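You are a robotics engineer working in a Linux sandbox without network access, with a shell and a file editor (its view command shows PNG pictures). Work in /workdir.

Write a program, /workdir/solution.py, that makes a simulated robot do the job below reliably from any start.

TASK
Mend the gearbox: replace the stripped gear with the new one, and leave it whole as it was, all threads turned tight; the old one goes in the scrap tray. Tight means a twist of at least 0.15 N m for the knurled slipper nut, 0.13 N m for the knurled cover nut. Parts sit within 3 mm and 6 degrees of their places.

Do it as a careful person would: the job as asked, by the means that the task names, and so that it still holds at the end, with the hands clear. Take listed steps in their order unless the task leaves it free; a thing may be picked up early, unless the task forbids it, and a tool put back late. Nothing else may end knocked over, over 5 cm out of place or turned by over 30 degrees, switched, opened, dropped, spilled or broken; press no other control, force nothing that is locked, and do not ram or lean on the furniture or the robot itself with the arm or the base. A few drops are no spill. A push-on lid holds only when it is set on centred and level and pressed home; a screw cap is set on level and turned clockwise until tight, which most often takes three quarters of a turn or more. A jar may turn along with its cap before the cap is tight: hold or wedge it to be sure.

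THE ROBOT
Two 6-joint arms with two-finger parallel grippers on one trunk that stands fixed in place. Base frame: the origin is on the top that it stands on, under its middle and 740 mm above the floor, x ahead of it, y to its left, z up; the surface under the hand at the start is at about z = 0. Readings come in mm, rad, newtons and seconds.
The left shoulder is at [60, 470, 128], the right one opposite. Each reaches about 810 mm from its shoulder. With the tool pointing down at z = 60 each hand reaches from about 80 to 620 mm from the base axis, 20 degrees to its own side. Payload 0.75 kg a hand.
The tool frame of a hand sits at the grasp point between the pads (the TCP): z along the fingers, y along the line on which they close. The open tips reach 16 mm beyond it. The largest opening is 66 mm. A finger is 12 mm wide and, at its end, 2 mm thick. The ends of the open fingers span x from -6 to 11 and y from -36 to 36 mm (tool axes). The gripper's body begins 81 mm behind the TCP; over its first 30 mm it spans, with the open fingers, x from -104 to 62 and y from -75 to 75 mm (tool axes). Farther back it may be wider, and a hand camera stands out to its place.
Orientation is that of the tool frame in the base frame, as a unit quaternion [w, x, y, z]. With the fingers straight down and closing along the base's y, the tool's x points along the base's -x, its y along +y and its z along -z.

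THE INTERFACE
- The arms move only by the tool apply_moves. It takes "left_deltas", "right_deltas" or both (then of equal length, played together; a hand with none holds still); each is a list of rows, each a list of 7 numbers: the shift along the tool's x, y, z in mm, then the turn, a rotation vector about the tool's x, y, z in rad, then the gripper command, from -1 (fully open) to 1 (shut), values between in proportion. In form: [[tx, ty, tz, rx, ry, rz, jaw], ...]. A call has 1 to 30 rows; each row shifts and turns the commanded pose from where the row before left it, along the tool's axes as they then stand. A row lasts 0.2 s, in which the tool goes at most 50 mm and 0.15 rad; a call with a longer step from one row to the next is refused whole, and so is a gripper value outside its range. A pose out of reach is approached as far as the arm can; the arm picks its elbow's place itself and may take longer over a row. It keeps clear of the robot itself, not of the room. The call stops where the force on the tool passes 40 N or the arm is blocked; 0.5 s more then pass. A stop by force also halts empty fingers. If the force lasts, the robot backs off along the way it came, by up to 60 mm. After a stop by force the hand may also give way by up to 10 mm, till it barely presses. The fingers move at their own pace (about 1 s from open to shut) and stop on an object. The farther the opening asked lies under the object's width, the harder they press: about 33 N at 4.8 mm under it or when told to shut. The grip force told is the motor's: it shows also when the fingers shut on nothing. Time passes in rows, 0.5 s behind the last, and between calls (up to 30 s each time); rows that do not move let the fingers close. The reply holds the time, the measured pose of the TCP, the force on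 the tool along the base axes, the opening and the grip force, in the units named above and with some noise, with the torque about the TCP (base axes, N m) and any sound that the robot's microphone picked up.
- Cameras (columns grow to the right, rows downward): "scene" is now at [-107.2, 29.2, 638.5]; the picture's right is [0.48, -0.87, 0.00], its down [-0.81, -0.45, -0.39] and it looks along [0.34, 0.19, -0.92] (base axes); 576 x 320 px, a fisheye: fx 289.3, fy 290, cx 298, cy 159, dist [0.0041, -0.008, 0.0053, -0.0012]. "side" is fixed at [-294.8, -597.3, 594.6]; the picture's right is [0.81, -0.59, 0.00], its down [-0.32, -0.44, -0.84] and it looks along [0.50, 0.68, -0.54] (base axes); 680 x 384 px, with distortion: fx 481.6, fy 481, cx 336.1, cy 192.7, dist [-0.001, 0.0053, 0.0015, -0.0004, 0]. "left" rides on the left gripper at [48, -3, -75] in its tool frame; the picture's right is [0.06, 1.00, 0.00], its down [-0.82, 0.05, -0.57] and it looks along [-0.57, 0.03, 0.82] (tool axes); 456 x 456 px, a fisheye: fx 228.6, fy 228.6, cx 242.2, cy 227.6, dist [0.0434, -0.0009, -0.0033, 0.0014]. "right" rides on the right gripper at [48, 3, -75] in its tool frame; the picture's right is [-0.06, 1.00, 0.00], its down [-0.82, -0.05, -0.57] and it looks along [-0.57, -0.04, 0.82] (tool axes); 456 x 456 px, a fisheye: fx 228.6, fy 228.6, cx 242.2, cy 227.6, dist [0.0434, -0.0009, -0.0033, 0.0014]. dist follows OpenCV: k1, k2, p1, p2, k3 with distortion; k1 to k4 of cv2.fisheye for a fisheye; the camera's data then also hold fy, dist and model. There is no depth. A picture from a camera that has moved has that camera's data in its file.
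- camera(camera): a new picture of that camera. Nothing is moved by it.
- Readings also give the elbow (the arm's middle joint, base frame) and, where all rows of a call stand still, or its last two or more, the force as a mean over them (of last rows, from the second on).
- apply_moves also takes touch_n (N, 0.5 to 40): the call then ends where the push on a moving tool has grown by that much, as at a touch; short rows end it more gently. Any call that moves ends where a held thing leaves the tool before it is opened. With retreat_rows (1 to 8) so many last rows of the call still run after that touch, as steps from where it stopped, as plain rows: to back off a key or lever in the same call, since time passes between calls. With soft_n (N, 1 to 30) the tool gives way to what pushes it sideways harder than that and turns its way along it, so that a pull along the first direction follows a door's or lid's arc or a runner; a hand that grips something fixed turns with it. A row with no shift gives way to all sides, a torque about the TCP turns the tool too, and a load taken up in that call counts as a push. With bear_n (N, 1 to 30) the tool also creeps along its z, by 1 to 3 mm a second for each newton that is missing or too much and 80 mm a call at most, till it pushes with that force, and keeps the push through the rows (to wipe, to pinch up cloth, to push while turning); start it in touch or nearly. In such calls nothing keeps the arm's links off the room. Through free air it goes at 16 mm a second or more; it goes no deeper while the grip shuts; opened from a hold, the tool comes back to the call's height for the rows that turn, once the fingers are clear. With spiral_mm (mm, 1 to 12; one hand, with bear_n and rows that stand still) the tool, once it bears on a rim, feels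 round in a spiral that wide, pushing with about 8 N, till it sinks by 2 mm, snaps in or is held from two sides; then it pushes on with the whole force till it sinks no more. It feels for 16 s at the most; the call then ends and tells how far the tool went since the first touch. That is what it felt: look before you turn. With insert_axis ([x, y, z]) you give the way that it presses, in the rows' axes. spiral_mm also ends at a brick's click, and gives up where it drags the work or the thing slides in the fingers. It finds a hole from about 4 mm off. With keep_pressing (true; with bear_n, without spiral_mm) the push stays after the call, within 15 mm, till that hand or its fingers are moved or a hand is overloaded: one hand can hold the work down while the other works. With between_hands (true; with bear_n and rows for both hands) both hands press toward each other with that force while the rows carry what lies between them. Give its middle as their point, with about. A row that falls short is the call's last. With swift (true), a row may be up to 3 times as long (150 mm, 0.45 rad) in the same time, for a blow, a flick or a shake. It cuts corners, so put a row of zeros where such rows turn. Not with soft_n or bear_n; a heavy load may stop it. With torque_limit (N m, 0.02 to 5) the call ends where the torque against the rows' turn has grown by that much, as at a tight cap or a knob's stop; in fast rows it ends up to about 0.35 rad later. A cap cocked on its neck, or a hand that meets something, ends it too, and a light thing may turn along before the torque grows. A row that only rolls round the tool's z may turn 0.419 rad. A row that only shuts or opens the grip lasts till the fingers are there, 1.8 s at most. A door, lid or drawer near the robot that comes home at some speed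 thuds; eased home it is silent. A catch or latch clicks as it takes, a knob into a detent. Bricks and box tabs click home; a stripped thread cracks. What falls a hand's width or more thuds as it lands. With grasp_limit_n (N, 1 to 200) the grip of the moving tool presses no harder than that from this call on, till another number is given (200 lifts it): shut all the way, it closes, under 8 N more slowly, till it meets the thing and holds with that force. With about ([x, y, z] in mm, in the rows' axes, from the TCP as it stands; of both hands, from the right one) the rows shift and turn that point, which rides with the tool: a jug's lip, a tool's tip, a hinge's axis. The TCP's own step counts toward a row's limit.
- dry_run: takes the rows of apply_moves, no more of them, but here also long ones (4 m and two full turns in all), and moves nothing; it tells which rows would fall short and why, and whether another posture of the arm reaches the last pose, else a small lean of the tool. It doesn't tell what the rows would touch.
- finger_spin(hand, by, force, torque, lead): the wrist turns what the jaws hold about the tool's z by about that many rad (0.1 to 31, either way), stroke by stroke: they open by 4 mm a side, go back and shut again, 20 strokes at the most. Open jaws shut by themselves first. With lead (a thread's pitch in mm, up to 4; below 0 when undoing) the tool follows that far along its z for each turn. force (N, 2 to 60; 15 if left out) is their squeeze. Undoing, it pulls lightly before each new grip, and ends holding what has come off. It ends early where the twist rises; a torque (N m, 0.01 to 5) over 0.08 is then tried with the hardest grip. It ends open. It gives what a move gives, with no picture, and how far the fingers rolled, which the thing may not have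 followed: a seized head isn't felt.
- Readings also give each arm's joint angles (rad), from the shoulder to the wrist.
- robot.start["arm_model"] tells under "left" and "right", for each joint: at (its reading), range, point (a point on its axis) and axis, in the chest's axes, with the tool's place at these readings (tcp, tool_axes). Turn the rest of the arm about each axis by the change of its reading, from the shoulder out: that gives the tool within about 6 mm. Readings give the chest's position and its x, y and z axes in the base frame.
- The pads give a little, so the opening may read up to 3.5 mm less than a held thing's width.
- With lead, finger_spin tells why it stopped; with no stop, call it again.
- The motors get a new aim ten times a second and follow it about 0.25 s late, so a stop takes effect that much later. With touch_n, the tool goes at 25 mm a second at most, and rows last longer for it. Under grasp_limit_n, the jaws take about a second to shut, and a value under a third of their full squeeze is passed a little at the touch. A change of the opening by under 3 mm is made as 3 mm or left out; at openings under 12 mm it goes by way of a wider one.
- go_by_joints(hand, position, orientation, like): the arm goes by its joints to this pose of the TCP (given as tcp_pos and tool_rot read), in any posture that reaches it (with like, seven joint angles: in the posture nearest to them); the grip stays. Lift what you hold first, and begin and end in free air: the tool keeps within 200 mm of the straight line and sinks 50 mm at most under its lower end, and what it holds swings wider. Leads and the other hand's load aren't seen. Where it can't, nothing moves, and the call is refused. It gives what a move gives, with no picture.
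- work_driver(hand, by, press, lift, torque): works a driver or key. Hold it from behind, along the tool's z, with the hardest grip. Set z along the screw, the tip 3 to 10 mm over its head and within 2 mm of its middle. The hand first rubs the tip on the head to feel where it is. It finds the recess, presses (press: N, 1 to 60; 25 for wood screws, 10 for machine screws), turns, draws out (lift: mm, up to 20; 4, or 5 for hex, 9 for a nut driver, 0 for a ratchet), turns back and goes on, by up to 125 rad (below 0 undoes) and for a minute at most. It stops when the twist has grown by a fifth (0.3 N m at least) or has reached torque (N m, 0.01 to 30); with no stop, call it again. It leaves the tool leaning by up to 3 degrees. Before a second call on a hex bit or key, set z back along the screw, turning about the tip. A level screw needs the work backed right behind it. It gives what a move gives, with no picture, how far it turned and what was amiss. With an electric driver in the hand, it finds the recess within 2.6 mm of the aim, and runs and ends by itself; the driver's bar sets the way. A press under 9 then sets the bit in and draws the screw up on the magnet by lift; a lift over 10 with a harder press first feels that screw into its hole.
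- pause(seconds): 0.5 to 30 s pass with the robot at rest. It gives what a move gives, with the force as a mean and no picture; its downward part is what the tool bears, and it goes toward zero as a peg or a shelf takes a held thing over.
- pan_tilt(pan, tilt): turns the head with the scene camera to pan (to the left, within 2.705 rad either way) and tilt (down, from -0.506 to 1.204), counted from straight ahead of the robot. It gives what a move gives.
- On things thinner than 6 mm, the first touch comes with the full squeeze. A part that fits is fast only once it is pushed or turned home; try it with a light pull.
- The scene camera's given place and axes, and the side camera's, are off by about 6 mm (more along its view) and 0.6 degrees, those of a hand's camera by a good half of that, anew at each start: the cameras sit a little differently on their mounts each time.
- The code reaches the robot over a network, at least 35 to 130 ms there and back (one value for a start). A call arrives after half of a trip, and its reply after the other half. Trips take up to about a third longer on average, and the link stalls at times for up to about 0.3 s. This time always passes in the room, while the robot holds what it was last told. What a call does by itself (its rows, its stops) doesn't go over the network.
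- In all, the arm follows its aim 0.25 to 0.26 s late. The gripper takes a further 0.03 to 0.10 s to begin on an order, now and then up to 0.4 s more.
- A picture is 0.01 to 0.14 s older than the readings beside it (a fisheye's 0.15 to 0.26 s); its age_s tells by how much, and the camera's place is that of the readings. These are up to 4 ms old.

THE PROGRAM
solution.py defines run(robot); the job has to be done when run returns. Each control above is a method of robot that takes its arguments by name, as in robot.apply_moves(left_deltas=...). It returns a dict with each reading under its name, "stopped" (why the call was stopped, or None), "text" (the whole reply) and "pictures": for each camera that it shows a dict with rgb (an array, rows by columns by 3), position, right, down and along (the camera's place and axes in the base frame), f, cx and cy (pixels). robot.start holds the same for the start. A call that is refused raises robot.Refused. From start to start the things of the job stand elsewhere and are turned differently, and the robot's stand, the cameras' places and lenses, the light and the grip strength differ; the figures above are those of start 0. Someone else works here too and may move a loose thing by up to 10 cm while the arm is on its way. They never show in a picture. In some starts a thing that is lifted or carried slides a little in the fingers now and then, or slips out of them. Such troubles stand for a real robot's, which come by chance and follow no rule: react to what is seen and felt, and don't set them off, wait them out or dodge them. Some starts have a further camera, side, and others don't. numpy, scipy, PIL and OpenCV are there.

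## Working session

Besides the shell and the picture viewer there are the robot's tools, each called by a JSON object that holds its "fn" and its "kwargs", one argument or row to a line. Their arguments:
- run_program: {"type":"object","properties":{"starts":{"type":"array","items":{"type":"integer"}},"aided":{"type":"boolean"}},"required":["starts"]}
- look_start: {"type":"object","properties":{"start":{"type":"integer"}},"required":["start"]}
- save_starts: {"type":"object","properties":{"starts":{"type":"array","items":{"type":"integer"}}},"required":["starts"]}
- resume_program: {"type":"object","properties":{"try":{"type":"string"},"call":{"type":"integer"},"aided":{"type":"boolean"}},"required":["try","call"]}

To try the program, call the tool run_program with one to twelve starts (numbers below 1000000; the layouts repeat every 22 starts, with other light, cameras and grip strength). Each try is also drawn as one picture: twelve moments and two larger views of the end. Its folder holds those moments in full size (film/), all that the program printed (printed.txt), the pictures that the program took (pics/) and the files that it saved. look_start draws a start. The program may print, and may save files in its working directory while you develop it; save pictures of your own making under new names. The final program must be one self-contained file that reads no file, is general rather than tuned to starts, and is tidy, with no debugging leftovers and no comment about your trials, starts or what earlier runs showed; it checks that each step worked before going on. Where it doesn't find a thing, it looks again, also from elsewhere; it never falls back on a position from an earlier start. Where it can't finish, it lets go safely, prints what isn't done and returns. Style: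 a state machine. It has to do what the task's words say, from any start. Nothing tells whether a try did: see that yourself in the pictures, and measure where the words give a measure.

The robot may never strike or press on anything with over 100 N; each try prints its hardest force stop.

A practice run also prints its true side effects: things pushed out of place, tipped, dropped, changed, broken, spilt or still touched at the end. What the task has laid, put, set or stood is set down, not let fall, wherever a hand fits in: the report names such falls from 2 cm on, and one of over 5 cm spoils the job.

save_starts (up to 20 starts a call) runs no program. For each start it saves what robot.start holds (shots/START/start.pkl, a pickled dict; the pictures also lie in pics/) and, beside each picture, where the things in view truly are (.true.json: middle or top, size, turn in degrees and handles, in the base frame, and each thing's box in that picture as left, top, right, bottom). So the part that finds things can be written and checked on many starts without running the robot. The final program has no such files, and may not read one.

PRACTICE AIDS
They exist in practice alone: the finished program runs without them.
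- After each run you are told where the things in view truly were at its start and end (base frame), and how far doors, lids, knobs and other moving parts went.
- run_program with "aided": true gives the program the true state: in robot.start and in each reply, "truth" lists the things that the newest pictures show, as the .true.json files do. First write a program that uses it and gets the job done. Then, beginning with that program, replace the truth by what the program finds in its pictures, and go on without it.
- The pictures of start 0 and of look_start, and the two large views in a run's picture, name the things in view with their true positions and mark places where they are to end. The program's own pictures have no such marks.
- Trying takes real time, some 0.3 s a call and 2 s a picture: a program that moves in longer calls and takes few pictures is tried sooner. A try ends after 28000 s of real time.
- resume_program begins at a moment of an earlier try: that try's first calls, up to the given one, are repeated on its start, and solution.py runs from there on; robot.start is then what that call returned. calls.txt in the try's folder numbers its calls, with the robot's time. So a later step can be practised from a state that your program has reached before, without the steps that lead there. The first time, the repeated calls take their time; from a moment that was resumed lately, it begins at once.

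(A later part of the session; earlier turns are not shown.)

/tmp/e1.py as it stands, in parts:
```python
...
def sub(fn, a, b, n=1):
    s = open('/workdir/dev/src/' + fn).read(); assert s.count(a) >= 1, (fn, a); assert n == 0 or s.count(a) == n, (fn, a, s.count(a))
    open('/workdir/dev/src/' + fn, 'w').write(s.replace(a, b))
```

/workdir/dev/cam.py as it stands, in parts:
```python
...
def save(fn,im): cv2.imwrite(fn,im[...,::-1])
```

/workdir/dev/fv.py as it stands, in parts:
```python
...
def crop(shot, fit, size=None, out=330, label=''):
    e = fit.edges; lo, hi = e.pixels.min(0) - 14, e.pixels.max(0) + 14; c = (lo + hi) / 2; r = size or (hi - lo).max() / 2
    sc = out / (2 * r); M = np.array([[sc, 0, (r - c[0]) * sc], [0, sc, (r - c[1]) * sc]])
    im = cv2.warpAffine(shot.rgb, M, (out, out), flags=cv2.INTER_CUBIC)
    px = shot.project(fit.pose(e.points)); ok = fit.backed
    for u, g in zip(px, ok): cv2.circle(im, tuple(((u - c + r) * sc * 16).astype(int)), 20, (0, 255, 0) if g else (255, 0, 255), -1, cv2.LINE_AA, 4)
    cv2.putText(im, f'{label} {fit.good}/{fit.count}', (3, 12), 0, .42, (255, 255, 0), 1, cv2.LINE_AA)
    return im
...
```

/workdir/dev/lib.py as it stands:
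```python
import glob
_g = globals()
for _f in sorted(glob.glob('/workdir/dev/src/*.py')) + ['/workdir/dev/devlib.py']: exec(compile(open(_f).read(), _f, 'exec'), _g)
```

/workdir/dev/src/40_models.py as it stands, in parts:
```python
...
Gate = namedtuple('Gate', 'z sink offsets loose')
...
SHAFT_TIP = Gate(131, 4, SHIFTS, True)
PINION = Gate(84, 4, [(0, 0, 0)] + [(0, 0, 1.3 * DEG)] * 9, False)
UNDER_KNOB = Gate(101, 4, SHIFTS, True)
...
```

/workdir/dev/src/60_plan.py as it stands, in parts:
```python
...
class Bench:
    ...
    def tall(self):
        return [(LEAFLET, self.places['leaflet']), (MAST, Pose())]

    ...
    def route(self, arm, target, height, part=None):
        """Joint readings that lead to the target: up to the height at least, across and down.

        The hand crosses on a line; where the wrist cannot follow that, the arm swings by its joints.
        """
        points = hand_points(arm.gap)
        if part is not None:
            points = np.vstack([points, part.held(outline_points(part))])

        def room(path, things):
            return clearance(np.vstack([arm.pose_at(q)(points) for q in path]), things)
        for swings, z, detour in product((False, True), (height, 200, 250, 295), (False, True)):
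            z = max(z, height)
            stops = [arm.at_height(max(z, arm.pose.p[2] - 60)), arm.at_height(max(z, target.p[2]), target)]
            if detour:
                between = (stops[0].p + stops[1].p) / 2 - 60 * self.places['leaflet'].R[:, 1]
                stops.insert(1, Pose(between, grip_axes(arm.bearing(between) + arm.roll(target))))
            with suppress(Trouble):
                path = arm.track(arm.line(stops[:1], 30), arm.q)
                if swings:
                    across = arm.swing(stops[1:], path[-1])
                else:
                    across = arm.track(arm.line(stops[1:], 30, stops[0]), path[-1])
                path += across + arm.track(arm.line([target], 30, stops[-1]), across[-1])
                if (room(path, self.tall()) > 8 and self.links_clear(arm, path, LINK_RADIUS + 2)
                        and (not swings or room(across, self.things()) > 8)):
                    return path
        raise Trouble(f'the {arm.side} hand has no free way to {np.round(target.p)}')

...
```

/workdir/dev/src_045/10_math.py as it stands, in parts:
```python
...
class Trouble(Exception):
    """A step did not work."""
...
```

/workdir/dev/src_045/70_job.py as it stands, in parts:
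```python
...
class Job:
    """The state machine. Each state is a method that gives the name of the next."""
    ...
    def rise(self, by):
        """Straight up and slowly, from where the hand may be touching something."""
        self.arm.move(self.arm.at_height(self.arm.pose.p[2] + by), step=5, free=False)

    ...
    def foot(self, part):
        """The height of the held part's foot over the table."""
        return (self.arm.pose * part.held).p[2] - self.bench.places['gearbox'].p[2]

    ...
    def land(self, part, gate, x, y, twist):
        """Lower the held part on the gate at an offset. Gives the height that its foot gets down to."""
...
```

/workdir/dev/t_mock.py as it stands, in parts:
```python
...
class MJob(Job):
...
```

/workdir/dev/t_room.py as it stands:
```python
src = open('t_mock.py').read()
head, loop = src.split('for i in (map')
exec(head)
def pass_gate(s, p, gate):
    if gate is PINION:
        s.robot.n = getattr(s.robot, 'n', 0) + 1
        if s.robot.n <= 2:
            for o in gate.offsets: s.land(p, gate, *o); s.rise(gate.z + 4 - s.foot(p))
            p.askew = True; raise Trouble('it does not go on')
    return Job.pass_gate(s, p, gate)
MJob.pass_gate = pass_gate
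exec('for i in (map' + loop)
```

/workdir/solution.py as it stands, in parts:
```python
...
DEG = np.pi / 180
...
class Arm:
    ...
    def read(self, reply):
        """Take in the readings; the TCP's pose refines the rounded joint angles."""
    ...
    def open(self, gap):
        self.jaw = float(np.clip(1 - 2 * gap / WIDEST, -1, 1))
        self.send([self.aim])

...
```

```bash
cd /workdir/dev; cat > /tmp/e12.py <<'EOF'
exec(open('/tmp/e1.py').read().split("\nsub(")[0])
sub('40_models.py', "PINION = Gate(84, 4, [(0, 0, 0)] + [(0, 0, 1.3 * DEG)] * 9, False)",
 "MESH_ANGLES = np.array([0, 1.2, 2.4, 3.6, -1.2, -2.4, -3.6, -1.8, -0.6, 0.6, 1.8]) * DEG    # over a tooth's pitch\n"
 "PINION = Gate(84, 4, [(0, 0, twist) for twist in np.diff(MESH_ANGLES, prepend=0)], False)")
sub('60_plan.py', '''for q in path]), things)
        for swings''', '''for q in path]), things)
        least_room = np.clip(room([arm.q], self.tall()) - 1, 2, 8)
        for swings''')
sub('60_plan.py', "if (room(path, self.tall()) > 8 and", "if (room(path, self.tall()) > least_room and")
EOF
python /tmp/e12.py; ./build.sh; awk 'length>120' /workdir/solution.py | wc -l; diff -r src_045 src
(OMP_NUM_THREADS=1 timeout 200 python t_room.py 8 17 0 1 2 3 4 5 7 > /tmp/a0.txt 2>&1 &  OMP_NUM_THREADS=1 timeout 200 python t_room.py 6 9 10 11 12 13 14 15 16 18 19 20 21 > /tmp/a1.txt 2>&1; wait); cat /tmp/a0.txt /tmp/a1.txt | grep -v "it does not go on" | sed -E 's/^([0-9]+) .*\|/\1 |/' | cut -c1-150; grep "^8 " /tmp/a0.txt
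```

```text
0
diff -r src_045/40_models.py src/40_models.py
46c46
< # is still loose of the shaft there.
---
> # is still loose of the shaft there. Once it is on the shaft, each twist goes on from the one before.
51c51,52
< PINION = Gate(84, 4, [(0, 0, a * DEG) for a in (0, 2.2, -2.2, 1.1, -1.1, 3.3)], False)
---
> MESH_ANGLES = np.array([0, 1.2, 2.4, 3.6, -1.2, -2.4, -3.6, -1.8, -0.6, 0.6, 1.8]) * DEG    # over a tooth's pitch
> PINION = Gate(84, 4, [(0, 0, twist) for twist in np.diff(MESH_ANGLES, prepend=0)], False)
diff -r src_045/60_plan.py src/60_plan.py
116a117
>         least_room = np.clip(room([arm.q], self.tall()) - 1, 2, 8)
130c131
<                 if (room(path, self.tall()) > 8 and self.links_clear(arm, path, LINK_RADIUS + 2)
---
>                 if (room(path, self.tall()) > least_room and self.links_clear(arm, path, LINK_RADIUS + 2)
231c232,242
<         return None
---
>         return self.spot_on_board(part, grips)
> 
>     def spot_on_board(self, part, grips):
>         """For a part that was taken from the board, a pose there between the peg and the ribs; or None."""
>         if part.where == 'loose' or part.pose is None or self.support(part.pose.p)[0] != 'board':
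>             return None
>         board = self.places['board']
>         end = np.sign(board.inv()(part.pose.p)[0])
>         spots = (board * Pose((26 * end, y, BOARD_TOP)) for y in (40, -40))
>         return next((at for at in spots if not self.shuns(at.p)
>                      and all(self.table_yaw(part, at, grip) is not None for grip in grips)), None)
8 | 2100s 223pics near 10 cpu 12
17 | 1785s 185pics near 15 cpu 62
0 | 1659s 187pics near 10 cpu 14
1 | 1358s 150pics near 20 cpu 12
2 | 1748s 196pics near 20 cpu 10
3 | 1529s 170pics near 9 cpu 10
4 | 1491s 165pics near 18 cpu 11
5 | 1351s 150pics near 15 cpu 12
7 | 1770s 194pics near 41 cpu 12
6 | 1769s 196pics near 18 cpu 25
9 | 2437s 258pics near 11 cpu 8
10 | 1344s 150pics near 17 cpu 10
11 | 1623s 176pics near 25 cpu 10
12 | 1360s 150pics near 10 cpu 12
13 | 1946s 221pics near 16 cpu 12
14 | 1369s 150pics near 9 cpu 27
15 | 1522s 170pics near 13 cpu 11
16 | 1493s 167pics near 20 cpu 10
18 | 1508s 167pics near 16 cpu 14
19 | 1574s 168pics near 19 cpu 11
20 | 1562s 169pics near 15 cpu 10
21 | 1352s 150pics near 18 cpu 11
8 (236,-112) r9/90(278,-168)(278,-238) r6/90(320,-224) r6/90(236,-70) r6/90(236,-308) l-6/-45(194,140) r-9/-60(161,-203) l-6/-45(264,126) l-6/-45(264,126) l-6/-45 l-6/-45 r6/90 r6/90 r6/90 r12/152[2.0] r9/90 r9/124[1.1] | 2100s 223pics near 10 cpu 12
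```

```bash
cd /workdir/dev; cat > t_room2.py <<'EOF'
src = open('t_mock.py').read()
head, loop = src.split('for i in (map')
exec(head)
def pass_gate(s, p, gate):
    if gate is p.gates[-1] and not getattr(p, 'failed', 0):
        p.failed = 1
        for o in gate.offsets[-2:] if gate.loose else gate.offsets: s.land(p, gate, *o); s.rise(gate.z + 4 - s.foot(p))
        p.askew = True; raise Trouble('it does not go on')
    return Job.pass_gate(s, p, gate)
MJob.pass_gate = pass_gate
exec('for i in (map' + loop)
EOF
(OMP_NUM_THREADS=1 timeout 230 python t_room2.py 8 17 0 1 2 3 4 5 7 > /tmp/a0.txt 2>&1 &  OMP_NUM_THREADS=1 timeout 230 python t_room2.py 6 9 10 11 12 13 14 15 16 18 19 20 21 > /tmp/a1.txt 2>&1; wait); cat /tmp/a0.txt /tmp/a1.txt | grep -v "it does not go on" | sed -E 's/^([0-9]+) .*\|/\1 |/' | cut -c1-150
for s in $(seq 198 209); do echo -n "$((s % 22)):$(tail -1 /workdir/runs/044_start$s/calls.txt | cut -d' ' -f1,2 | tr ' ' /) "; done; echo
python - <<'EOF'
from PIL import Image, ImageDraw
import glob
S=[210,211,212,213,214,216,217,218,219,227,231]
W=Image.new('RGB',(520*3,300*4))
for i,s in enumerate(S):
    im=Image.open(sorted(glob.glob(f'/workdir/runs/045_start{s}/film/*.png'))[-1]).convert('RGB')
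    w,h=im.size; im=im.crop((int(w*.15),int(h*.08),int(w*.87),int(h*.83))).resize((520,300),Image.LANCZOS)
    ImageDraw.Draw(im).text((4,4),str(s),fill=(255,255,0)); W.paste(im,(520*(i%3),300*(i//3)))
W.save('/tmp/s.png')
EOF
```

```text
8 | 2380s 265pics near 10 cpu 18
17 | 2072s 227pics near 15 cpu 66
0 | 1937s 229pics near 10 cpu 16
1 | 1635s 192pics near 20 cpu 12
2 | 2016s 238pics near 20 cpu 12
3 | 1807s 212pics near 9 cpu 11
4 | 1783s 207pics near 18 cpu 13
5 | 1639s 192pics near 15 cpu 13
7 | 2032s 236pics near 41 cpu 15
6 | 2043s 238pics near 18 cpu 34
9 | 2697s 300pics near 11 cpu 12
10 | 1614s 192pics near 17 cpu 14
11 | 1877s 218pics near 25 cpu 13
12 | 1645s 192pics near 10 cpu 15
13 | 2219s 263pics near 16 cpu 14
14 | 1663s 192pics near 9 cpu 35
15 | 1801s 212pics near 13 cpu 11
16 | 1777s 209pics near 20 cpu 11
18 | 1802s 209pics near 16 cpu 15
19 | 1877s 210pics near 19 cpu 13
20 | 1849s 211pics near 15 cpu 12
21 | 1647s 192pics near 18 cpu 13
0:978/1786.4 1:665/1337.2 2:1282/2205.3 3:750/1439.0 4:845/1490.9 5:821/1446.1 6:976/1769.0 7:864/1542.3 8:1381/2450.4 9:1541/2808.8 10:689/1339.5 11:955/1765.6 
```

View /tmp/s.png

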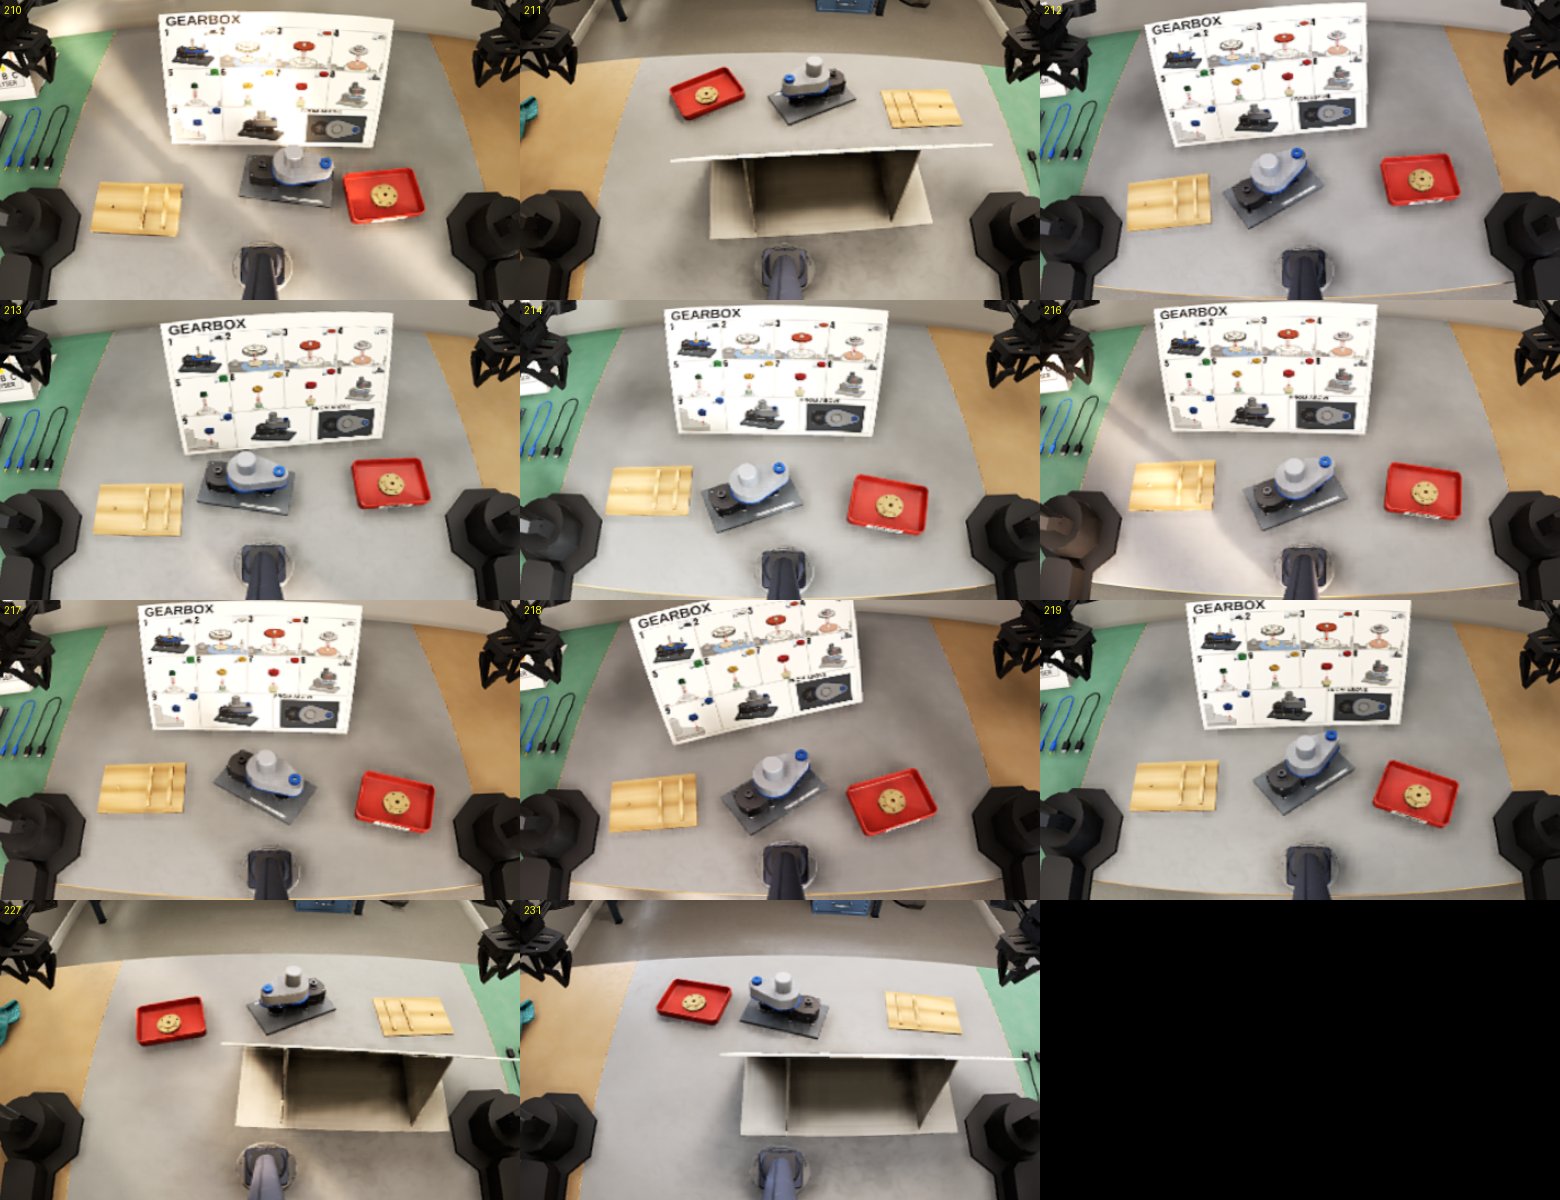

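```bash
cd /workdir/dev; cp -r src src_046; cat src/*.py | cmp - /workdir/solution.py && echo same; python -m py_compile /workdir/solution.py && echo compiles; for d in 043_start193 041_start149 039_start39; do tail -1 /workdir/runs/$d/calls.txt; done
```

```text
same
compiles
1149 2112.2 s apply_moves
1157 2072.8 s apply_moves
1280 2319.3 s apply_moves
```

{"fn": "run_program", "kwargs": {
  "starts": [220,221,223,224,225,226,230,232,234,236,237,238],
  "aided": false
}}

```text
start 220: the program ran to its end; ended at 1743 s after 939 calls; force stops 0; side effects: none; picture: runs/046_start220/film.png
truly, at the start (base frame, mm): gearbox case middle [175.0, 26.0, 65.0], turned -102.0 degrees; new gear middle [114.0, 275.0, 12.0], turned -89.0 degrees; clutch cover middle [170.0, 4.0, 102.0], turned -102.0 degrees; knurled cover nut middle [163.0, -32.0, 105.0], turned -102.0 degrees; scrap tray top [100.0, -227.0, 4.0], turned -106.0 degrees; leaflet middle [379.0, 0.0, 133.0], turned -91.0 degrees; ribbed board middle [115.0, 227.0, 7.0], turned -89.0 degrees; scrap tray middle [100.0, -227.0, 14.0], turned -106.0 degrees; sensor plug middle [235.0, 485.0, 6.0], turned 90.0 degrees; sensor lead middle [338.0, 506.0, 3.0]
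truly, at the end (base frame, mm): gearbox case middle [175.0, 26.0, 65.0], turned -102.0 degrees; new gear middle [174.0, 23.0, 80.0], turned -101.0 degrees; clutch cover middle [169.0, 5.0, 102.0], turned -101.0 degrees; knurled cover nut middle [162.0, -32.0, 105.0], turned -159.0 degrees; stripped gear middle [99.0, -224.0, 10.0], turned -68.0 degrees; scrap tray top [101.0, -221.0, 4.0], turned -106.0 degrees; sensor plug middle [235.0, 485.0, 6.0], turned 90.0 degrees; sensor lead middle [338.0, 506.0, 3.0]; sensor plug middle [235.0, 527.0, 6.0], turned 90.0 degrees; blue phase plug middle [232.0, 571.0, 6.0], turned 90.0 degrees; blue phase lead middle [338.0, 592.0, 3.0]; blue phase plug middle [232.0, 613.0, 6.0], turned 90.0 degrees; ribbed board middle [115.0, 227.0, 7.0], turned -89.0 degrees; scrap tray middle [101.0, -221.0, 14.0], turned -106.0 degrees; leaflet middle [379.0, 0.0, 133.0], turned -91.0 degrees
The gear is replaced, both nuts are tight and the old gear lies in the scrap tray.

start 221: the program ran to its end; ended at 1413 s after 709 calls; force stops 0; side effects: none; picture: runs/046_start221/film.png
truly, at the start (base frame, mm): gearbox case middle [201.0, 67.0, 65.0], turned -101.0 degrees; new gear middle [121.0, 309.0, 12.0], turned -76.0 degrees; clutch cover middle [197.0, 45.0, 102.0], turned -101.0 degrees; knurled cover nut middle [190.0, 9.0, 105.0], turned -101.0 degrees; scrap tray top [180.0, -191.0, 4.0], turned -65.0 degrees; leaflet middle [396.0, 21.0, 133.0], turned -95.0 degrees; scrap tray middle [180.0, -191.0, 14.0], turned -65.0 degrees; ribbed board middle [133.0, 262.0, 7.0], turned -76.0 degrees; sensor plug middle [285.0, 535.0, 6.0], turned 90.0 degrees; sensor lead middle [388.0, 556.0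, 3.0]; sensor plug middle [285.0, 577.0, 6.0], turned 90.0 degrees
truly, at the end (base frame, mm): gearbox case middle [200.0, 67.0, 65.0], turned -101.0 degrees; new gear middle [200.0, 63.0, 80.0], turned -112.0 degrees; clutch cover middle [196.0, 46.0, 102.0], turned -101.0 degrees; knurled cover nut middle [189.0, 9.0, 105.0], turned -178.0 degrees; stripped gear middle [176.0, -190.0, 10.0], turned -8.0 degrees; scrap tray top [178.0, -187.0, 4.0], turned -65.0 degrees; sensor plug middle [285.0, 535.0, 6.0], turned 90.0 degrees; sensor plug middle [285.0, 577.0, 6.0], turned 90.0 degrees; ribbed board middle [134.0, 263.0, 7.0], turned -75.0 degrees; sensor lead middle [388.0, 556.0, 3.0]; scrap tray middle [178.0, -187.0, 14.0], turned -65.0 degrees; blue phase plug middle [282.0, 621.0, 6.0], turned 90.0 degrees; blue phase plug middle [282.0, 663.0, 6.0], turned 90.0 degrees; blue phase lead middle [388.0, 642.0, 3.0]; leaflet middle [396.0, 21.0, 133.0], turned -95.0 degrees
The gear is replaced, both nuts are tight and the old gear lies in the scrap tray.

start 223: the program ran to its end; ended at 1433 s after 763 calls; force stops 0; side effects: none; picture: runs/046_start223/film.png
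truly, at the start (base frame, mm): gearbox case middle [182.0, 32.0, 65.0], turned -101.0 degrees; new gear middle [115.0, 300.0, 12.0], turned -89.0 degrees; clutch cover middle [178.0, 10.0, 102.0], turned -101.0 degrees; knurled cover nut middle [171.0, -26.0, 105.0], turned -101.0 degrees; scrap tray top [135.0, -229.0, 4.0], turned -112.0 degrees; leaflet middle [361.0, -29.0, 133.0], turned -89.0 degrees; scrap tray middle [135.0, -229.0, 14.0], turned -112.0 degrees; ribbed board middle [116.0, 252.0, 7.0], turned -89.0 degrees
truly, at the end (base frame, mm): gearbox case middle [182.0, 32.0, 65.0], turned -101.0 degrees; new gear middle [181.0, 29.0, 80.0], turned -103.0 degrees; clutch cover middle [178.0, 10.0, 102.0], turned -101.0 degrees; knurled slipper nut middle [182.0, 29.0, 126.0], turned 165.0 degrees; knurled cover nut middle [171.0, -26.0, 105.0], turned 63.0 degrees; stripped gear middle [138.0, -228.0, 10.0], turned 74.0 degrees; scrap tray top [139.0, -225.0, 4.0], turned -112.0 degrees; sensor plug middle [234.0, 485.0, 6.0], turned 90.0 degrees; sensor lead middle [338.0, 506.0, 3.0]; sensor plug middle [234.0, 527.0, 6.0], turned 90.0 degrees; blue phase plug middle [232.0, 571.0, 6.0], turned 90.0 degrees; scrap tray middle [139.0, -225.0, 14.0], turned -112.0 degrees; blue phase lead middle [338.0, 593.0, 3.0]; ribbed board middle [116.0, 251.0, 7.0], turned -89.0 degrees; blue phase plug middle [232.0, 613.0, 6.0], turned 90.0 degrees; leaflet middle [361.0, -29.0, 133.0], turned -89.0 degrees
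The gear is replaced, both nuts are tight and the old gear lies in the scrap tray.

start 224: the program ran to its end; ended at 1633 s after 917 calls; force stops 0; side effects: none; picture: runs/046_start224/film.png
truly, at the start (base frame, mm): gearbox case middle [183.0, -38.0, 65.0], turned -114.0 degrees; new gear middle [176.0, 324.0, 12.0], turned -95.0 degrees; clutch cover middle [174.0, -58.0, 102.0], turned -114.0 degrees; knurled cover nut middle [159.0, -92.0, 105.0], turned -114.0 degrees; scrap tray top [193.0, -251.0, 4.0], turned -79.0 degrees; leaflet middle [422.0, 79.0, 133.0], turned -87.0 degrees; scrap tray middle [193.0, -251.0, 14.0], turned -79.0 degrees; ribbed board middle [172.0, 276.0, 7.0], turned -95.0 degrees
truly, at the end (base frame, mm): gearbox case middle [183.0, -38.0, 65.0], turned -114.0 degrees; new gear middle [182.0, -40.0, 80.0], turned -144.0 degrees; friction disc middle [182.0, -40.0, 88.0], turned -99.0 degrees; pressure plate middle [182.0, -40.0, 95.0], turned -55.0 degrees; slipper spring middle [182.0, -41.0, 107.0], turned -115.0 degrees; spring collar middle [182.0, -40.0, 117.0], turned -116.0 degrees; clutch cover middle [175.0, -57.0, 102.0], turned -114.0 degrees; knurled slipper nut middle [182.0, -40.0, 126.0], turned -5.0 degrees; knurled cover nut middle [159.0, -92.0, 105.0], turned -53.0 degrees; stripped gear middle [192.0, -249.0, 10.0], turned 89.0 degrees; scrap tray top [191.0, -246.0, 4.0], turned -79.0 degrees; sensor plug middle [285.0, 535.0, 6.0], turned 90.0 degrees; ribbed board middle [171.0, 277.0, 7.0], turned -94.0 degrees; scrap tray middle [191.0, -246.0, 14.0], turned -79.0 degrees; sensor plug middle [285.0, 577.0, 6.0], turned 90.0 degrees; sensor lead middle [388.0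, 556.0, 3.0]
pick up (cover): it is not where it was
The gear is replaced, both nuts are tight and the old gear lies in the scrap tray.

start 225: the program ran to its end; ended at 1551 s after 852 calls; force stops 0; side effects: none; picture: runs/046_start225/film.png
truly, at the start (base frame, mm): gearbox case middle [390.0, -72.0, 65.0], turned 114.0 degrees; new gear middle [403.0, -373.0, 12.0], turned 94.0 degrees; clutch cover middle [381.0, -52.0, 102.0], turned 114.0 degrees; knurled cover nut middle [366.0, -18.0, 105.0], turned 114.0 degrees; scrap tray top [362.0, 215.0, 4.0], turned 77.0 degrees; leaflet middle [173.0, -110.0, 133.0], turned 88.0 degrees; scrap tray middle [362.0, 215.0, 14.0], turned 77.0 degrees; ribbed board middle [400.0, -325.0, 7.0], turned 94.0 degrees
truly, at the end (base frame, mm): gearbox case middle [387.0, -72.0, 65.0], turned 116.0 degrees; new gear middle [386.0, -70.0, 80.0], turned -166.0 degrees; clutch cover middle [377.0, -53.0, 102.0], turned 117.0 degrees; knurled cover nut middle [361.0, -19.0, 105.0], turned 5.0 degrees; stripped gear middle [359.0, 216.0, 10.0], turned -11.0 degrees; scrap tray top [360.0, 211.0, 4.0], turned 77.0 degrees; ribbed board middle [399.0, -326.0, 7.0], turned 93.0 degrees; scrap tray middle [360.0, 211.0, 14.0], turned 77.0 degrees; sensor plug middle [265.0, -585.0, 6.0], turned -90.0 degrees; leaflet middle [173.0, -110.0, 133.0], turned 88.0 degrees; sensor plug middle [265.0, -627.0, 6.0], turned -90.0 degrees; sensor lead middle [161.0, -606.0, 3.0]; blue phase plug middle [268.0, -671.0, 6.0], turned -90.0 degrees; blue phase plug middle [268.0, -713.0, 6.0], turned -90.0 degrees; blue phase lead middle [162.0, -692.0, 3.0]
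set down (pressure plate): it is not where it was
put on (new gear): it sticks on the shaft
pick up (slipper nut): it is not where it was
The gear is replaced, both nuts are tight and the old gear lies in the scrap tray.

start 226: the program ran to its end; ended at 1743 s after 968 calls; force stops 0; side effects: none; picture: runs/046_start226/film.png
truly, at the start (base frame, mm): gearbox case middle [181.0, 71.0, 65.0], turned -122.0 degrees; new gear middle [183.0, 331.0, 12.0], turned -90.0 degrees; clutch cover middle [169.0, 53.0, 102.0], turned -122.0 degrees; knurled cover nut middle [149.0, 21.0, 105.0], turned -122.0 degrees; scrap tray top [199.0, -212.0, 4.0], turned -92.0 degrees; leaflet middle [421.0, 94.0, 133.0], turned -95.0 degrees; ribbed board middle [183.0, 283.0, 7.0], turned -90.0 degrees; scrap tray middle [199.0, -212.0, 14.0], turned -92.0 degrees; sensor plug middle [285.0, 535.0, 6.0], turned 90.0 degrees
truly, at the end (base frame, mm): gearbox case middle [180.0, 71.0, 65.0], turned -123.0 degrees; new gear middle [178.0, 68.0, 80.0], turned -165.0 degrees; clutch cover middle [167.0, 54.0, 102.0], turned -123.0 degrees; knurled cover nut middle [148.0, 22.0, 105.0], turned -65.0 degrees; stripped gear middle [199.0, -208.0, 10.0], turned 137.0 degrees; scrap tray top [198.0, -206.0, 4.0], turned -93.0 degrees; sensor plug middle [285.0, 535.0, 6.0], turned 90.0 degrees; ribbed board middle [183.0, 283.0, 7.0], turned -90.0 degrees; sensor plug middle [285.0, 577.0, 6.0], turned 90.0 degrees; sensor lead middle [388.0, 556.0, 3.0]; scrap tray middle [198.0, -206.0, 14.0], turned -93.0 degrees; blue phase plug middle [282.0, 621.0, 6.0], turned 90.0 degrees; leaflet middle [421.0, 94.0, 133.0], turned -95.0 degrees; blue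 phase lead middle [388.0, 642.0, 3.0]; blue phase plug middle [282.0, 663.0, 6.0], turned 90.0 degrees
The gear is replaced, both nuts are tight and the old gear lies in the scrap tray.

start 230: the program ran to its end; ended at 1365 s after 698 calls; force stops 0; side effects: none; picture: runs/046_start230/film.png
truly, at the start (base frame, mm): gearbox case middle [192.0, -12.0, 65.0], turned -61.0 degrees; new gear middle [171.0, 240.0, 12.0], turned -85.0 degrees; clutch cover middle [203.0, -31.0, 102.0], turned -61.0 degrees; knurled cover nut middle [221.0, -64.0, 105.0], turned -61.0 degrees; scrap tray top [216.0, -298.0, 4.0], turned -111.0 degrees; leaflet middle [431.0, -66.0, 133.0], turned -94.0 degrees; scrap tray middle [216.0, -298.0, 14.0], turned -111.0 degrees; ribbed board middle [175.0, 192.0, 7.0], turned -85.0 degrees
truly, at the end (base frame, mm): gearbox case middle [192.0, -12.0, 65.0], turned -61.0 degrees; new gear middle [193.0, -15.0, 80.0], turned -83.0 degrees; friction disc middle [193.0, -15.0, 88.0], turned 100.0 degrees; pressure plate middle [193.0, -15.0, 95.0], turned -78.0 degrees; spring collar middle [193.0, -15.0, 117.0], turned -65.0 degrees; clutch cover middle [202.0, -32.0, 102.0], turned -60.0 degrees; knurled cover nut middle [221.0, -64.0, 105.0], turned 146.0 degrees; stripped gear middle [214.0, -298.0, 10.0], turned -26.0 degrees; scrap tray top [217.0, -294.0, 4.0], turned -111.0 degrees; sensor plug middle [285.0, 435.0, 6.0], turned 90.0 degrees; sensor plug middle [285.0, 477.0, 6.0], turned 90.0 degrees; scrap tray middle [217.0, -294.0, 14.0], turned -111.0 degrees; sensor lead middle [388.0, 456.0, 3.0]; blue phase plug middle [282.0, 521.0, 6.0], turned 90.0 degrees; blue phase plug middle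 [282.0, 563.0, 6.0], turned 90.0 degrees; blue phase lead middle [388.0, 542.0, 3.0]
put on (spring): it sits askew in the fingers
The gear is replaced, both nuts are tight and the old gear lies in the scrap tray.

start 232: the program ran to its end; ended at 1521 s after 770 calls; force stops 0; side effects: none; picture: runs/046_start232/film.png
truly, at the start (base frame, mm): gearbox case middle [194.0, -41.0, 65.0], turned -98.0 degrees; new gear middle [122.0, 297.0, 12.0], turned -90.0 degrees; clutch cover middle [191.0, -63.0, 102.0], turned -98.0 degrees; knurled cover nut middle [185.0, -100.0, 105.0], turned -98.0 degrees; scrap tray top [158.0, -236.0, 4.0], turned -83.0 degrees; leaflet middle [380.0, -19.0, 133.0], turned -91.0 degrees; scrap tray middle [158.0, -236.0, 14.0], turned -83.0 degrees; ribbed board middle [122.0, 249.0, 7.0], turned -90.0 degrees
truly, at the end (base frame, mm): gearbox case middle [194.0, -41.0, 65.0], turned -98.0 degrees; new gear middle [193.0, -44.0, 80.0], turned -162.0 degrees; slipper spring middle [193.0, -44.0, 107.0], turned -126.0 degrees; spring collar middle [193.0, -45.0, 117.0], turned 167.0 degrees; clutch cover middle [189.0, -63.0, 102.0], turned -97.0 degrees; knurled slipper nut middle [193.0, -44.0, 126.0], turned 160.0 degrees; knurled cover nut middle [185.0, -100.0, 105.0], turned 146.0 degrees; stripped gear middle [154.0, -237.0, 10.0], turned -36.0 degrees; scrap tray top [156.0, -232.0, 4.0], turned -83.0 degrees; sensor plug middle [234.0, 485.0, 6.0], turned 90.0 degrees; sensor lead middle [338.0, 506.0, 3.0]; sensor plug middle [234.0, 527.0, 6.0], turned 90.0 degrees; blue phase plug middle [232.0, 571.0, 6.0], turned 90.0 degrees; scrap tray middle [156.0, -232.0, 14.0], turned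 -83.0 degrees; blue phase lead middle [338.0, 593.0, 3.0]; ribbed board middle [123.0, 248.0, 7.0], turned -90.0 degrees
pick up (spring): it is not where it was
pick up (spring): it is not where it was
put on (slipper nut): it sits askew in the fingers
The gear is replaced, both nuts are tight and the old gear lies in the scrap tray.

start 234: the program ran to its end; ended at 1788 s after 888 calls; force stops 0; side effects: none; picture: runs/046_start234/film.png
truly, at the start (base frame, mm): gearbox case middle [183.0, 59.0, 65.0], turned -55.0 degrees; new gear middle [144.0, 320.0, 12.0], turned -82.0 degrees; clutch cover middle [195.0, 40.0, 102.0], turned -55.0 degrees; knurled cover nut middle [216.0, 10.0, 105.0], turned -55.0 degrees; scrap tray top [201.0, -241.0, 4.0], turned -85.0 degrees; leaflet middle [417.0, 81.0, 133.0], turned -83.0 degrees; scrap tray middle [201.0, -241.0, 14.0], turned -85.0 degrees; ribbed board middle [151.0, 273.0, 7.0], turned -82.0 degrees
truly, at the end (base frame, mm): gearbox case middle [184.0, 58.0, 65.0], turned -55.0 degrees; new gear middle [185.0, 56.0, 80.0], turned -77.0 degrees; clutch cover middle [196.0, 39.0, 102.0], turned -55.0 degrees; knurled cover nut middle [217.0, 10.0, 105.0], turned 151.0 degrees; stripped gear middle [201.0, -238.0, 10.0], turned -16.0 degrees; scrap tray top [200.0, -236.0, 4.0], turned -85.0 degrees; sensor plug middle [284.0, 535.0, 6.0], turned 90.0 degrees; scrap tray middle [200.0, -236.0, 14.0], turned -85.0 degrees; ribbed board middle [151.0, 272.0, 7.0], turned -82.0 degrees; sensor plug middle [284.0, 577.0, 6.0], turned 90.0 degrees; sensor lead middle [388.0, 556.0, 3.0]; blue phase plug middle [282.0, 621.0, 6.0], turned 90.0 degrees; leaflet middle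 [417.0, 81.0, 133.0], turned -83.0 degrees; blue phase plug middle [282.0, 663.0, 6.0], turned 90.0 degrees; blue phase lead middle [388.0, 643.0, 3.0]
put on (cover nut): it sits askew in the fingers
pick up (cover nut): it is not where it was
The gear is replaced, both nuts are tight and the old gear lies in the scrap tray.

start 236: the program ran to its end; ended at 1447 s after 785 calls; force stops 0; side effects: none; picture: runs/046_start236/film.png
truly, at the start (base frame, mm): gearbox case middle [162.0, 63.0, 65.0], turned -68.0 degrees; new gear middle [179.0, 323.0, 12.0], turned -89.0 degrees; clutch cover middle [170.0, 42.0, 102.0], turned -68.0 degrees; knurled cover nut middle [184.0, 8.0, 105.0], turned -68.0 degrees; scrap tray top [141.0, -206.0, 4.0], turned -103.0 degrees; leaflet middle [423.0, 18.0, 133.0], turned -91.0 degrees; ribbed board middle [180.0, 275.0, 7.0], turned -89.0 degrees; scrap tray middle [141.0, -206.0, 14.0], turned -103.0 degrees; sensor plug middle [285.0, 535.0, 6.0], turned 90.0 degrees
truly, at the end (base frame, mm): gearbox case middle [165.0, 57.0, 65.0], turned -67.0 degrees; new gear middle [166.0, 54.0, 80.0], turned -88.0 degrees; clutch cover middle [174.0, 36.0, 102.0], turned -68.0 degrees; knurled cover nut middle [187.0, 2.0, 105.0], turned 112.0 degrees; stripped gear middle [138.0, -205.0, 10.0], turned -45.0 degrees; scrap tray top [141.0, -200.0, 4.0], turned -103.0 degrees; sensor plug middle [285.0, 535.0, 6.0], turned 90.0 degrees; ribbed board middle [180.0, 274.0, 7.0], turned -89.0 degrees; sensor plug middle [285.0, 577.0, 6.0], turned 90.0 degrees; sensor lead middle [388.0, 556.0, 3.0]; blue phase plug middle [282.0, 621.0, 6.0], turned 90.0 degrees; scrap tray middle [141.0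, -200.0, 14.0], turned -103.0 degrees; blue phase plug middle [282.0, 663.0, 6.0], turned 90.0 degrees; blue phase lead middle [388.0, 642.0, 3.0]; leaflet middle [423.0, 18.0, 133.0], turned -91.0 degrees
The gear is replaced, both nuts are tight and the old gear lies in the scrap tray.

start 237: the program ran to its end; ended at 1988 s after 1080 calls; force stops 0; side effects: none; picture: runs/046_start237/film.png
truly, at the start (base frame, mm): gearbox case middle [146.0, 46.0, 65.0], turned -64.0 degrees; new gear middle [164.0, 317.0, 12.0], turned -92.0 degrees; clutch cover middle [156.0, 27.0, 102.0], turned -64.0 degrees; knurled cover nut middle [172.0, -7.0, 105.0], turned -64.0 degrees; scrap tray top [142.0, -224.0, 4.0], turned -112.0 degrees; leaflet middle [351.0, 111.0, 133.0], turned -91.0 degrees; ribbed board middle [162.0, 270.0, 7.0], turned -92.0 degrees; scrap tray middle [142.0, -224.0, 14.0], turned -112.0 degrees
truly, at the end (base frame, mm): gearbox case middle [146.0, 46.0, 65.0], turned -63.0 degrees; new gear middle [147.0, 44.0, 80.0], turned -40.0 degrees; clutch cover middle [155.0, 26.0, 102.0], turned -63.0 degrees; knurled slipper nut middle [147.0, 44.0, 126.0], turned -45.0 degrees; knurled cover nut middle [172.0, -7.0, 105.0], turned 10.0 degrees; stripped gear middle [142.0, -223.0, 10.0], turned -79.0 degrees; scrap tray top [144.0, -219.0, 4.0], turned -112.0 degrees; sensor plug middle [284.0, 535.0, 6.0], turned 90.0 degrees; ribbed board middle [162.0, 270.0, 7.0], turned -92.0 degrees; sensor plug middle [284.0, 577.0, 6.0], turned 90.0 degrees; sensor lead middle [388.0, 556.0, 3.0]; leaflet middle [351.0, 111.0, 133.0], turned -91.0 degrees; scrap tray middle [144.0, -219.0, 14.0], turned -112.0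 degrees; blue phase plug middle [282.0, 621.0, 6.0], turned 90.0 degrees; blue phase lead middle [388.0, 643.0, 3.0]; blue phase plug middle [282.0, 663.0, 6.0], turned 90.0 degrees
The gear is replaced, both nuts are tight and the old gear lies in the scrap tray.

start 238: the program ran to its end; ended at 1619 s after 849 calls; force stops 0; side effects: none; picture: runs/046_start238/film.png
truly, at the start (base frame, mm): gearbox case middle [168.0, 19.0, 65.0], turned -63.0 degrees; new gear middle [181.0, 316.0, 12.0], turned -87.0 degrees; clutch cover middle [178.0, -1.0, 102.0], turned -63.0 degrees; knurled cover nut middle [195.0, -34.0, 105.0], turned -63.0 degrees; scrap tray top [165.0, -236.0, 4.0], turned -101.0 degrees; leaflet middle [419.0, 81.0, 133.0], turned -92.0 degrees; ribbed board middle [184.0, 268.0, 7.0], turned -87.0 degrees; scrap tray middle [165.0, -236.0, 14.0], turned -101.0 degrees
truly, at the end (base frame, mm): gearbox case middle [168.0, 18.0, 65.0], turned -63.0 degrees; new gear middle [169.0, 16.0, 80.0], turned -37.0 degrees; clutch cover middle [179.0, -2.0, 102.0], turned -62.0 degrees; knurled cover nut middle [195.0, -34.0, 105.0], turned -139.0 degrees; stripped gear middle [164.0, -234.0, 10.0], turned -38.0 degrees; scrap tray top [165.0, -231.0, 4.0], turned -101.0 degrees; sensor plug middle [284.0, 535.0, 6.0], turned 90.0 degrees; ribbed board middle [183.0, 269.0, 7.0], turned -87.0 degrees; sensor plug middle [284.0, 577.0, 6.0], turned 90.0 degrees; sensor lead middle [388.0, 556.0, 3.0]; scrap tray middle [165.0, -231.0, 14.0], turned -101.0 degrees; blue phase plug middle [282.0, 621.0, 6.0], turned 90.0 degrees; leaflet middle [419.0, 81.0, 133.0], turned -92.0 degrees; blue phase lead middle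 [388.0, 643.0, 3.0]; blue phase plug middle [282.0, 663.0, 6.0], turned 90.0 degrees
The gear is replaced, both nuts are tight and the old gear lies in the scrap tray.
```

```bash
cmp /workdir/solution.py /workdir/runs/046_start237/solution.py && echo "solution.py is the file that ran"; grep -nE "truth|open\(['\"]|pickle|aided|start [0-9]" /workdir/solution.py | head
python - <<'EOF'
from PIL import Image, ImageDraw
import glob
S=[220,221,223,224,225,226,230,232,234,236,237,238]
W=Image.new('RGB',(520*3,300*4))
for i,s in enumerate(S):
    im=Image.open(sorted(glob.glob(f'/workdir/runs/046_start{s}/film/*.png'))[-1]).convert('RGB')
    w,h=im.size; im=im.crop((int(w*.15),int(h*.08),int(w*.87),int(h*.83))).resize((520,300),Image.LANCZOS)
    ImageDraw.Draw(im).text((4,4),str(s),fill=(255,255,0)); W.paste(im,(520*(i%3),300*(i//3)))
W.save('/tmp/s.png')
EOF
```

```text
solution.py is the file that ran
```

View /tmp/s.png

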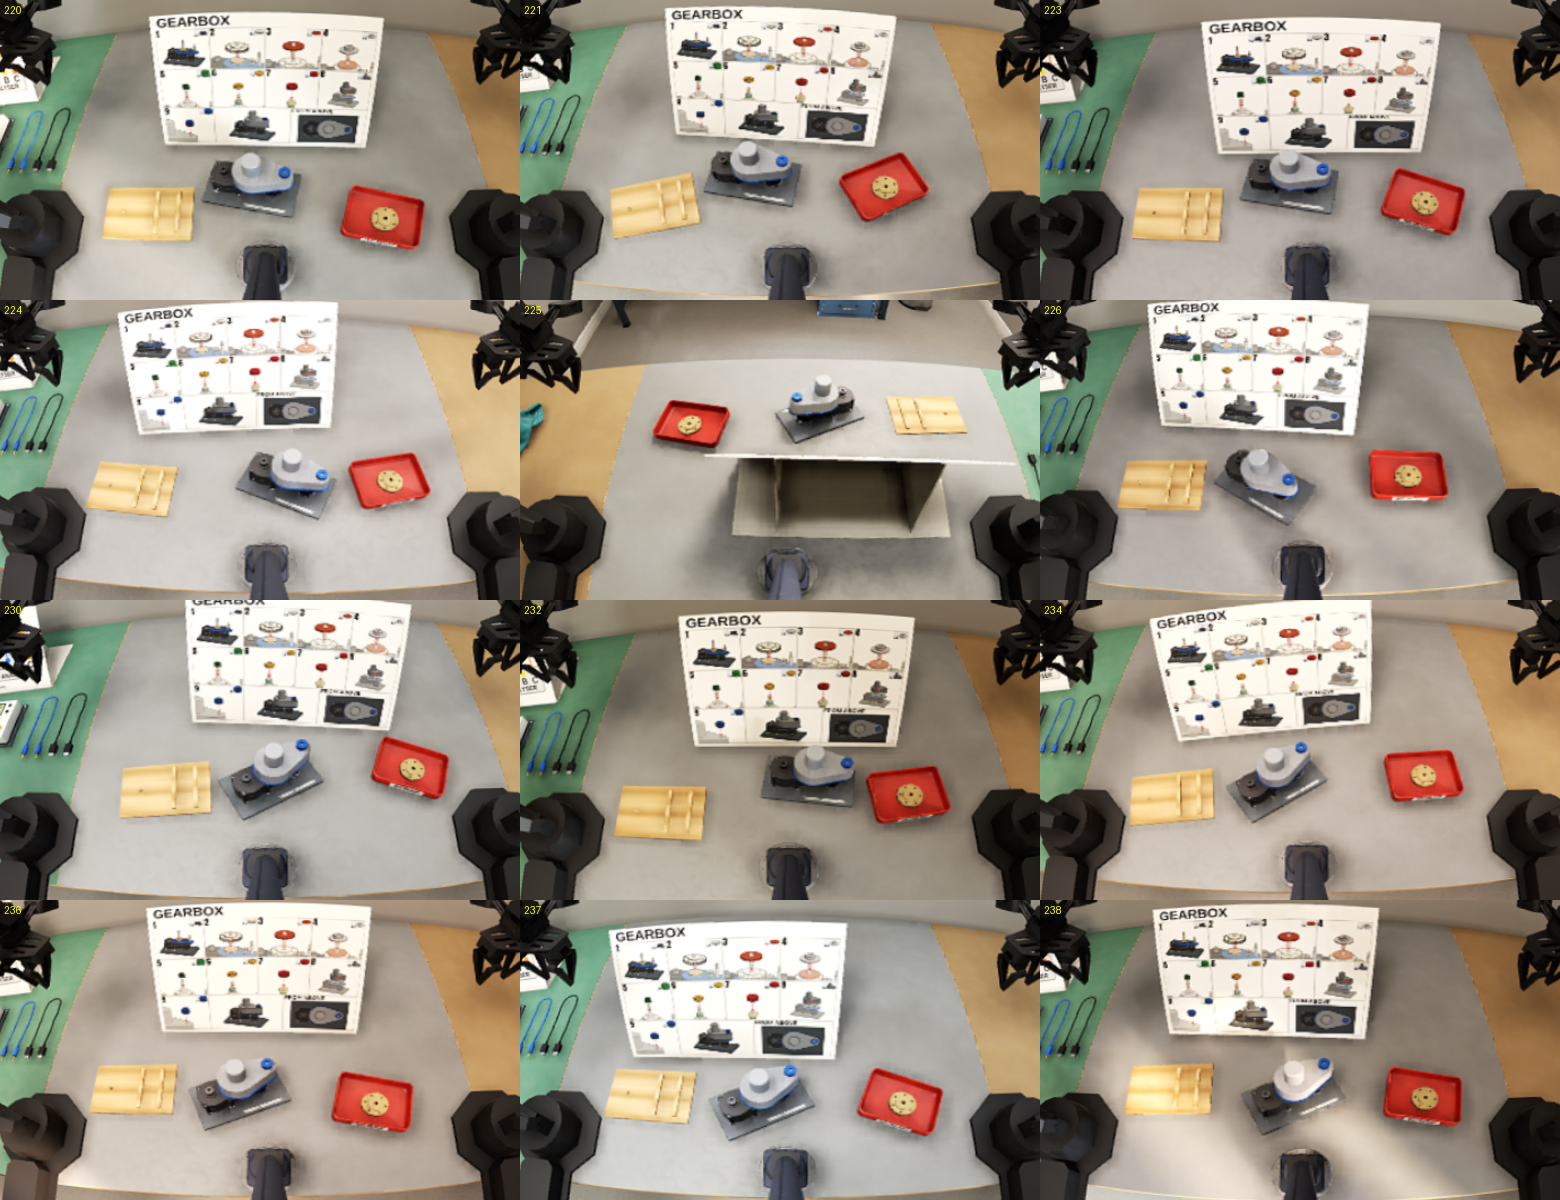

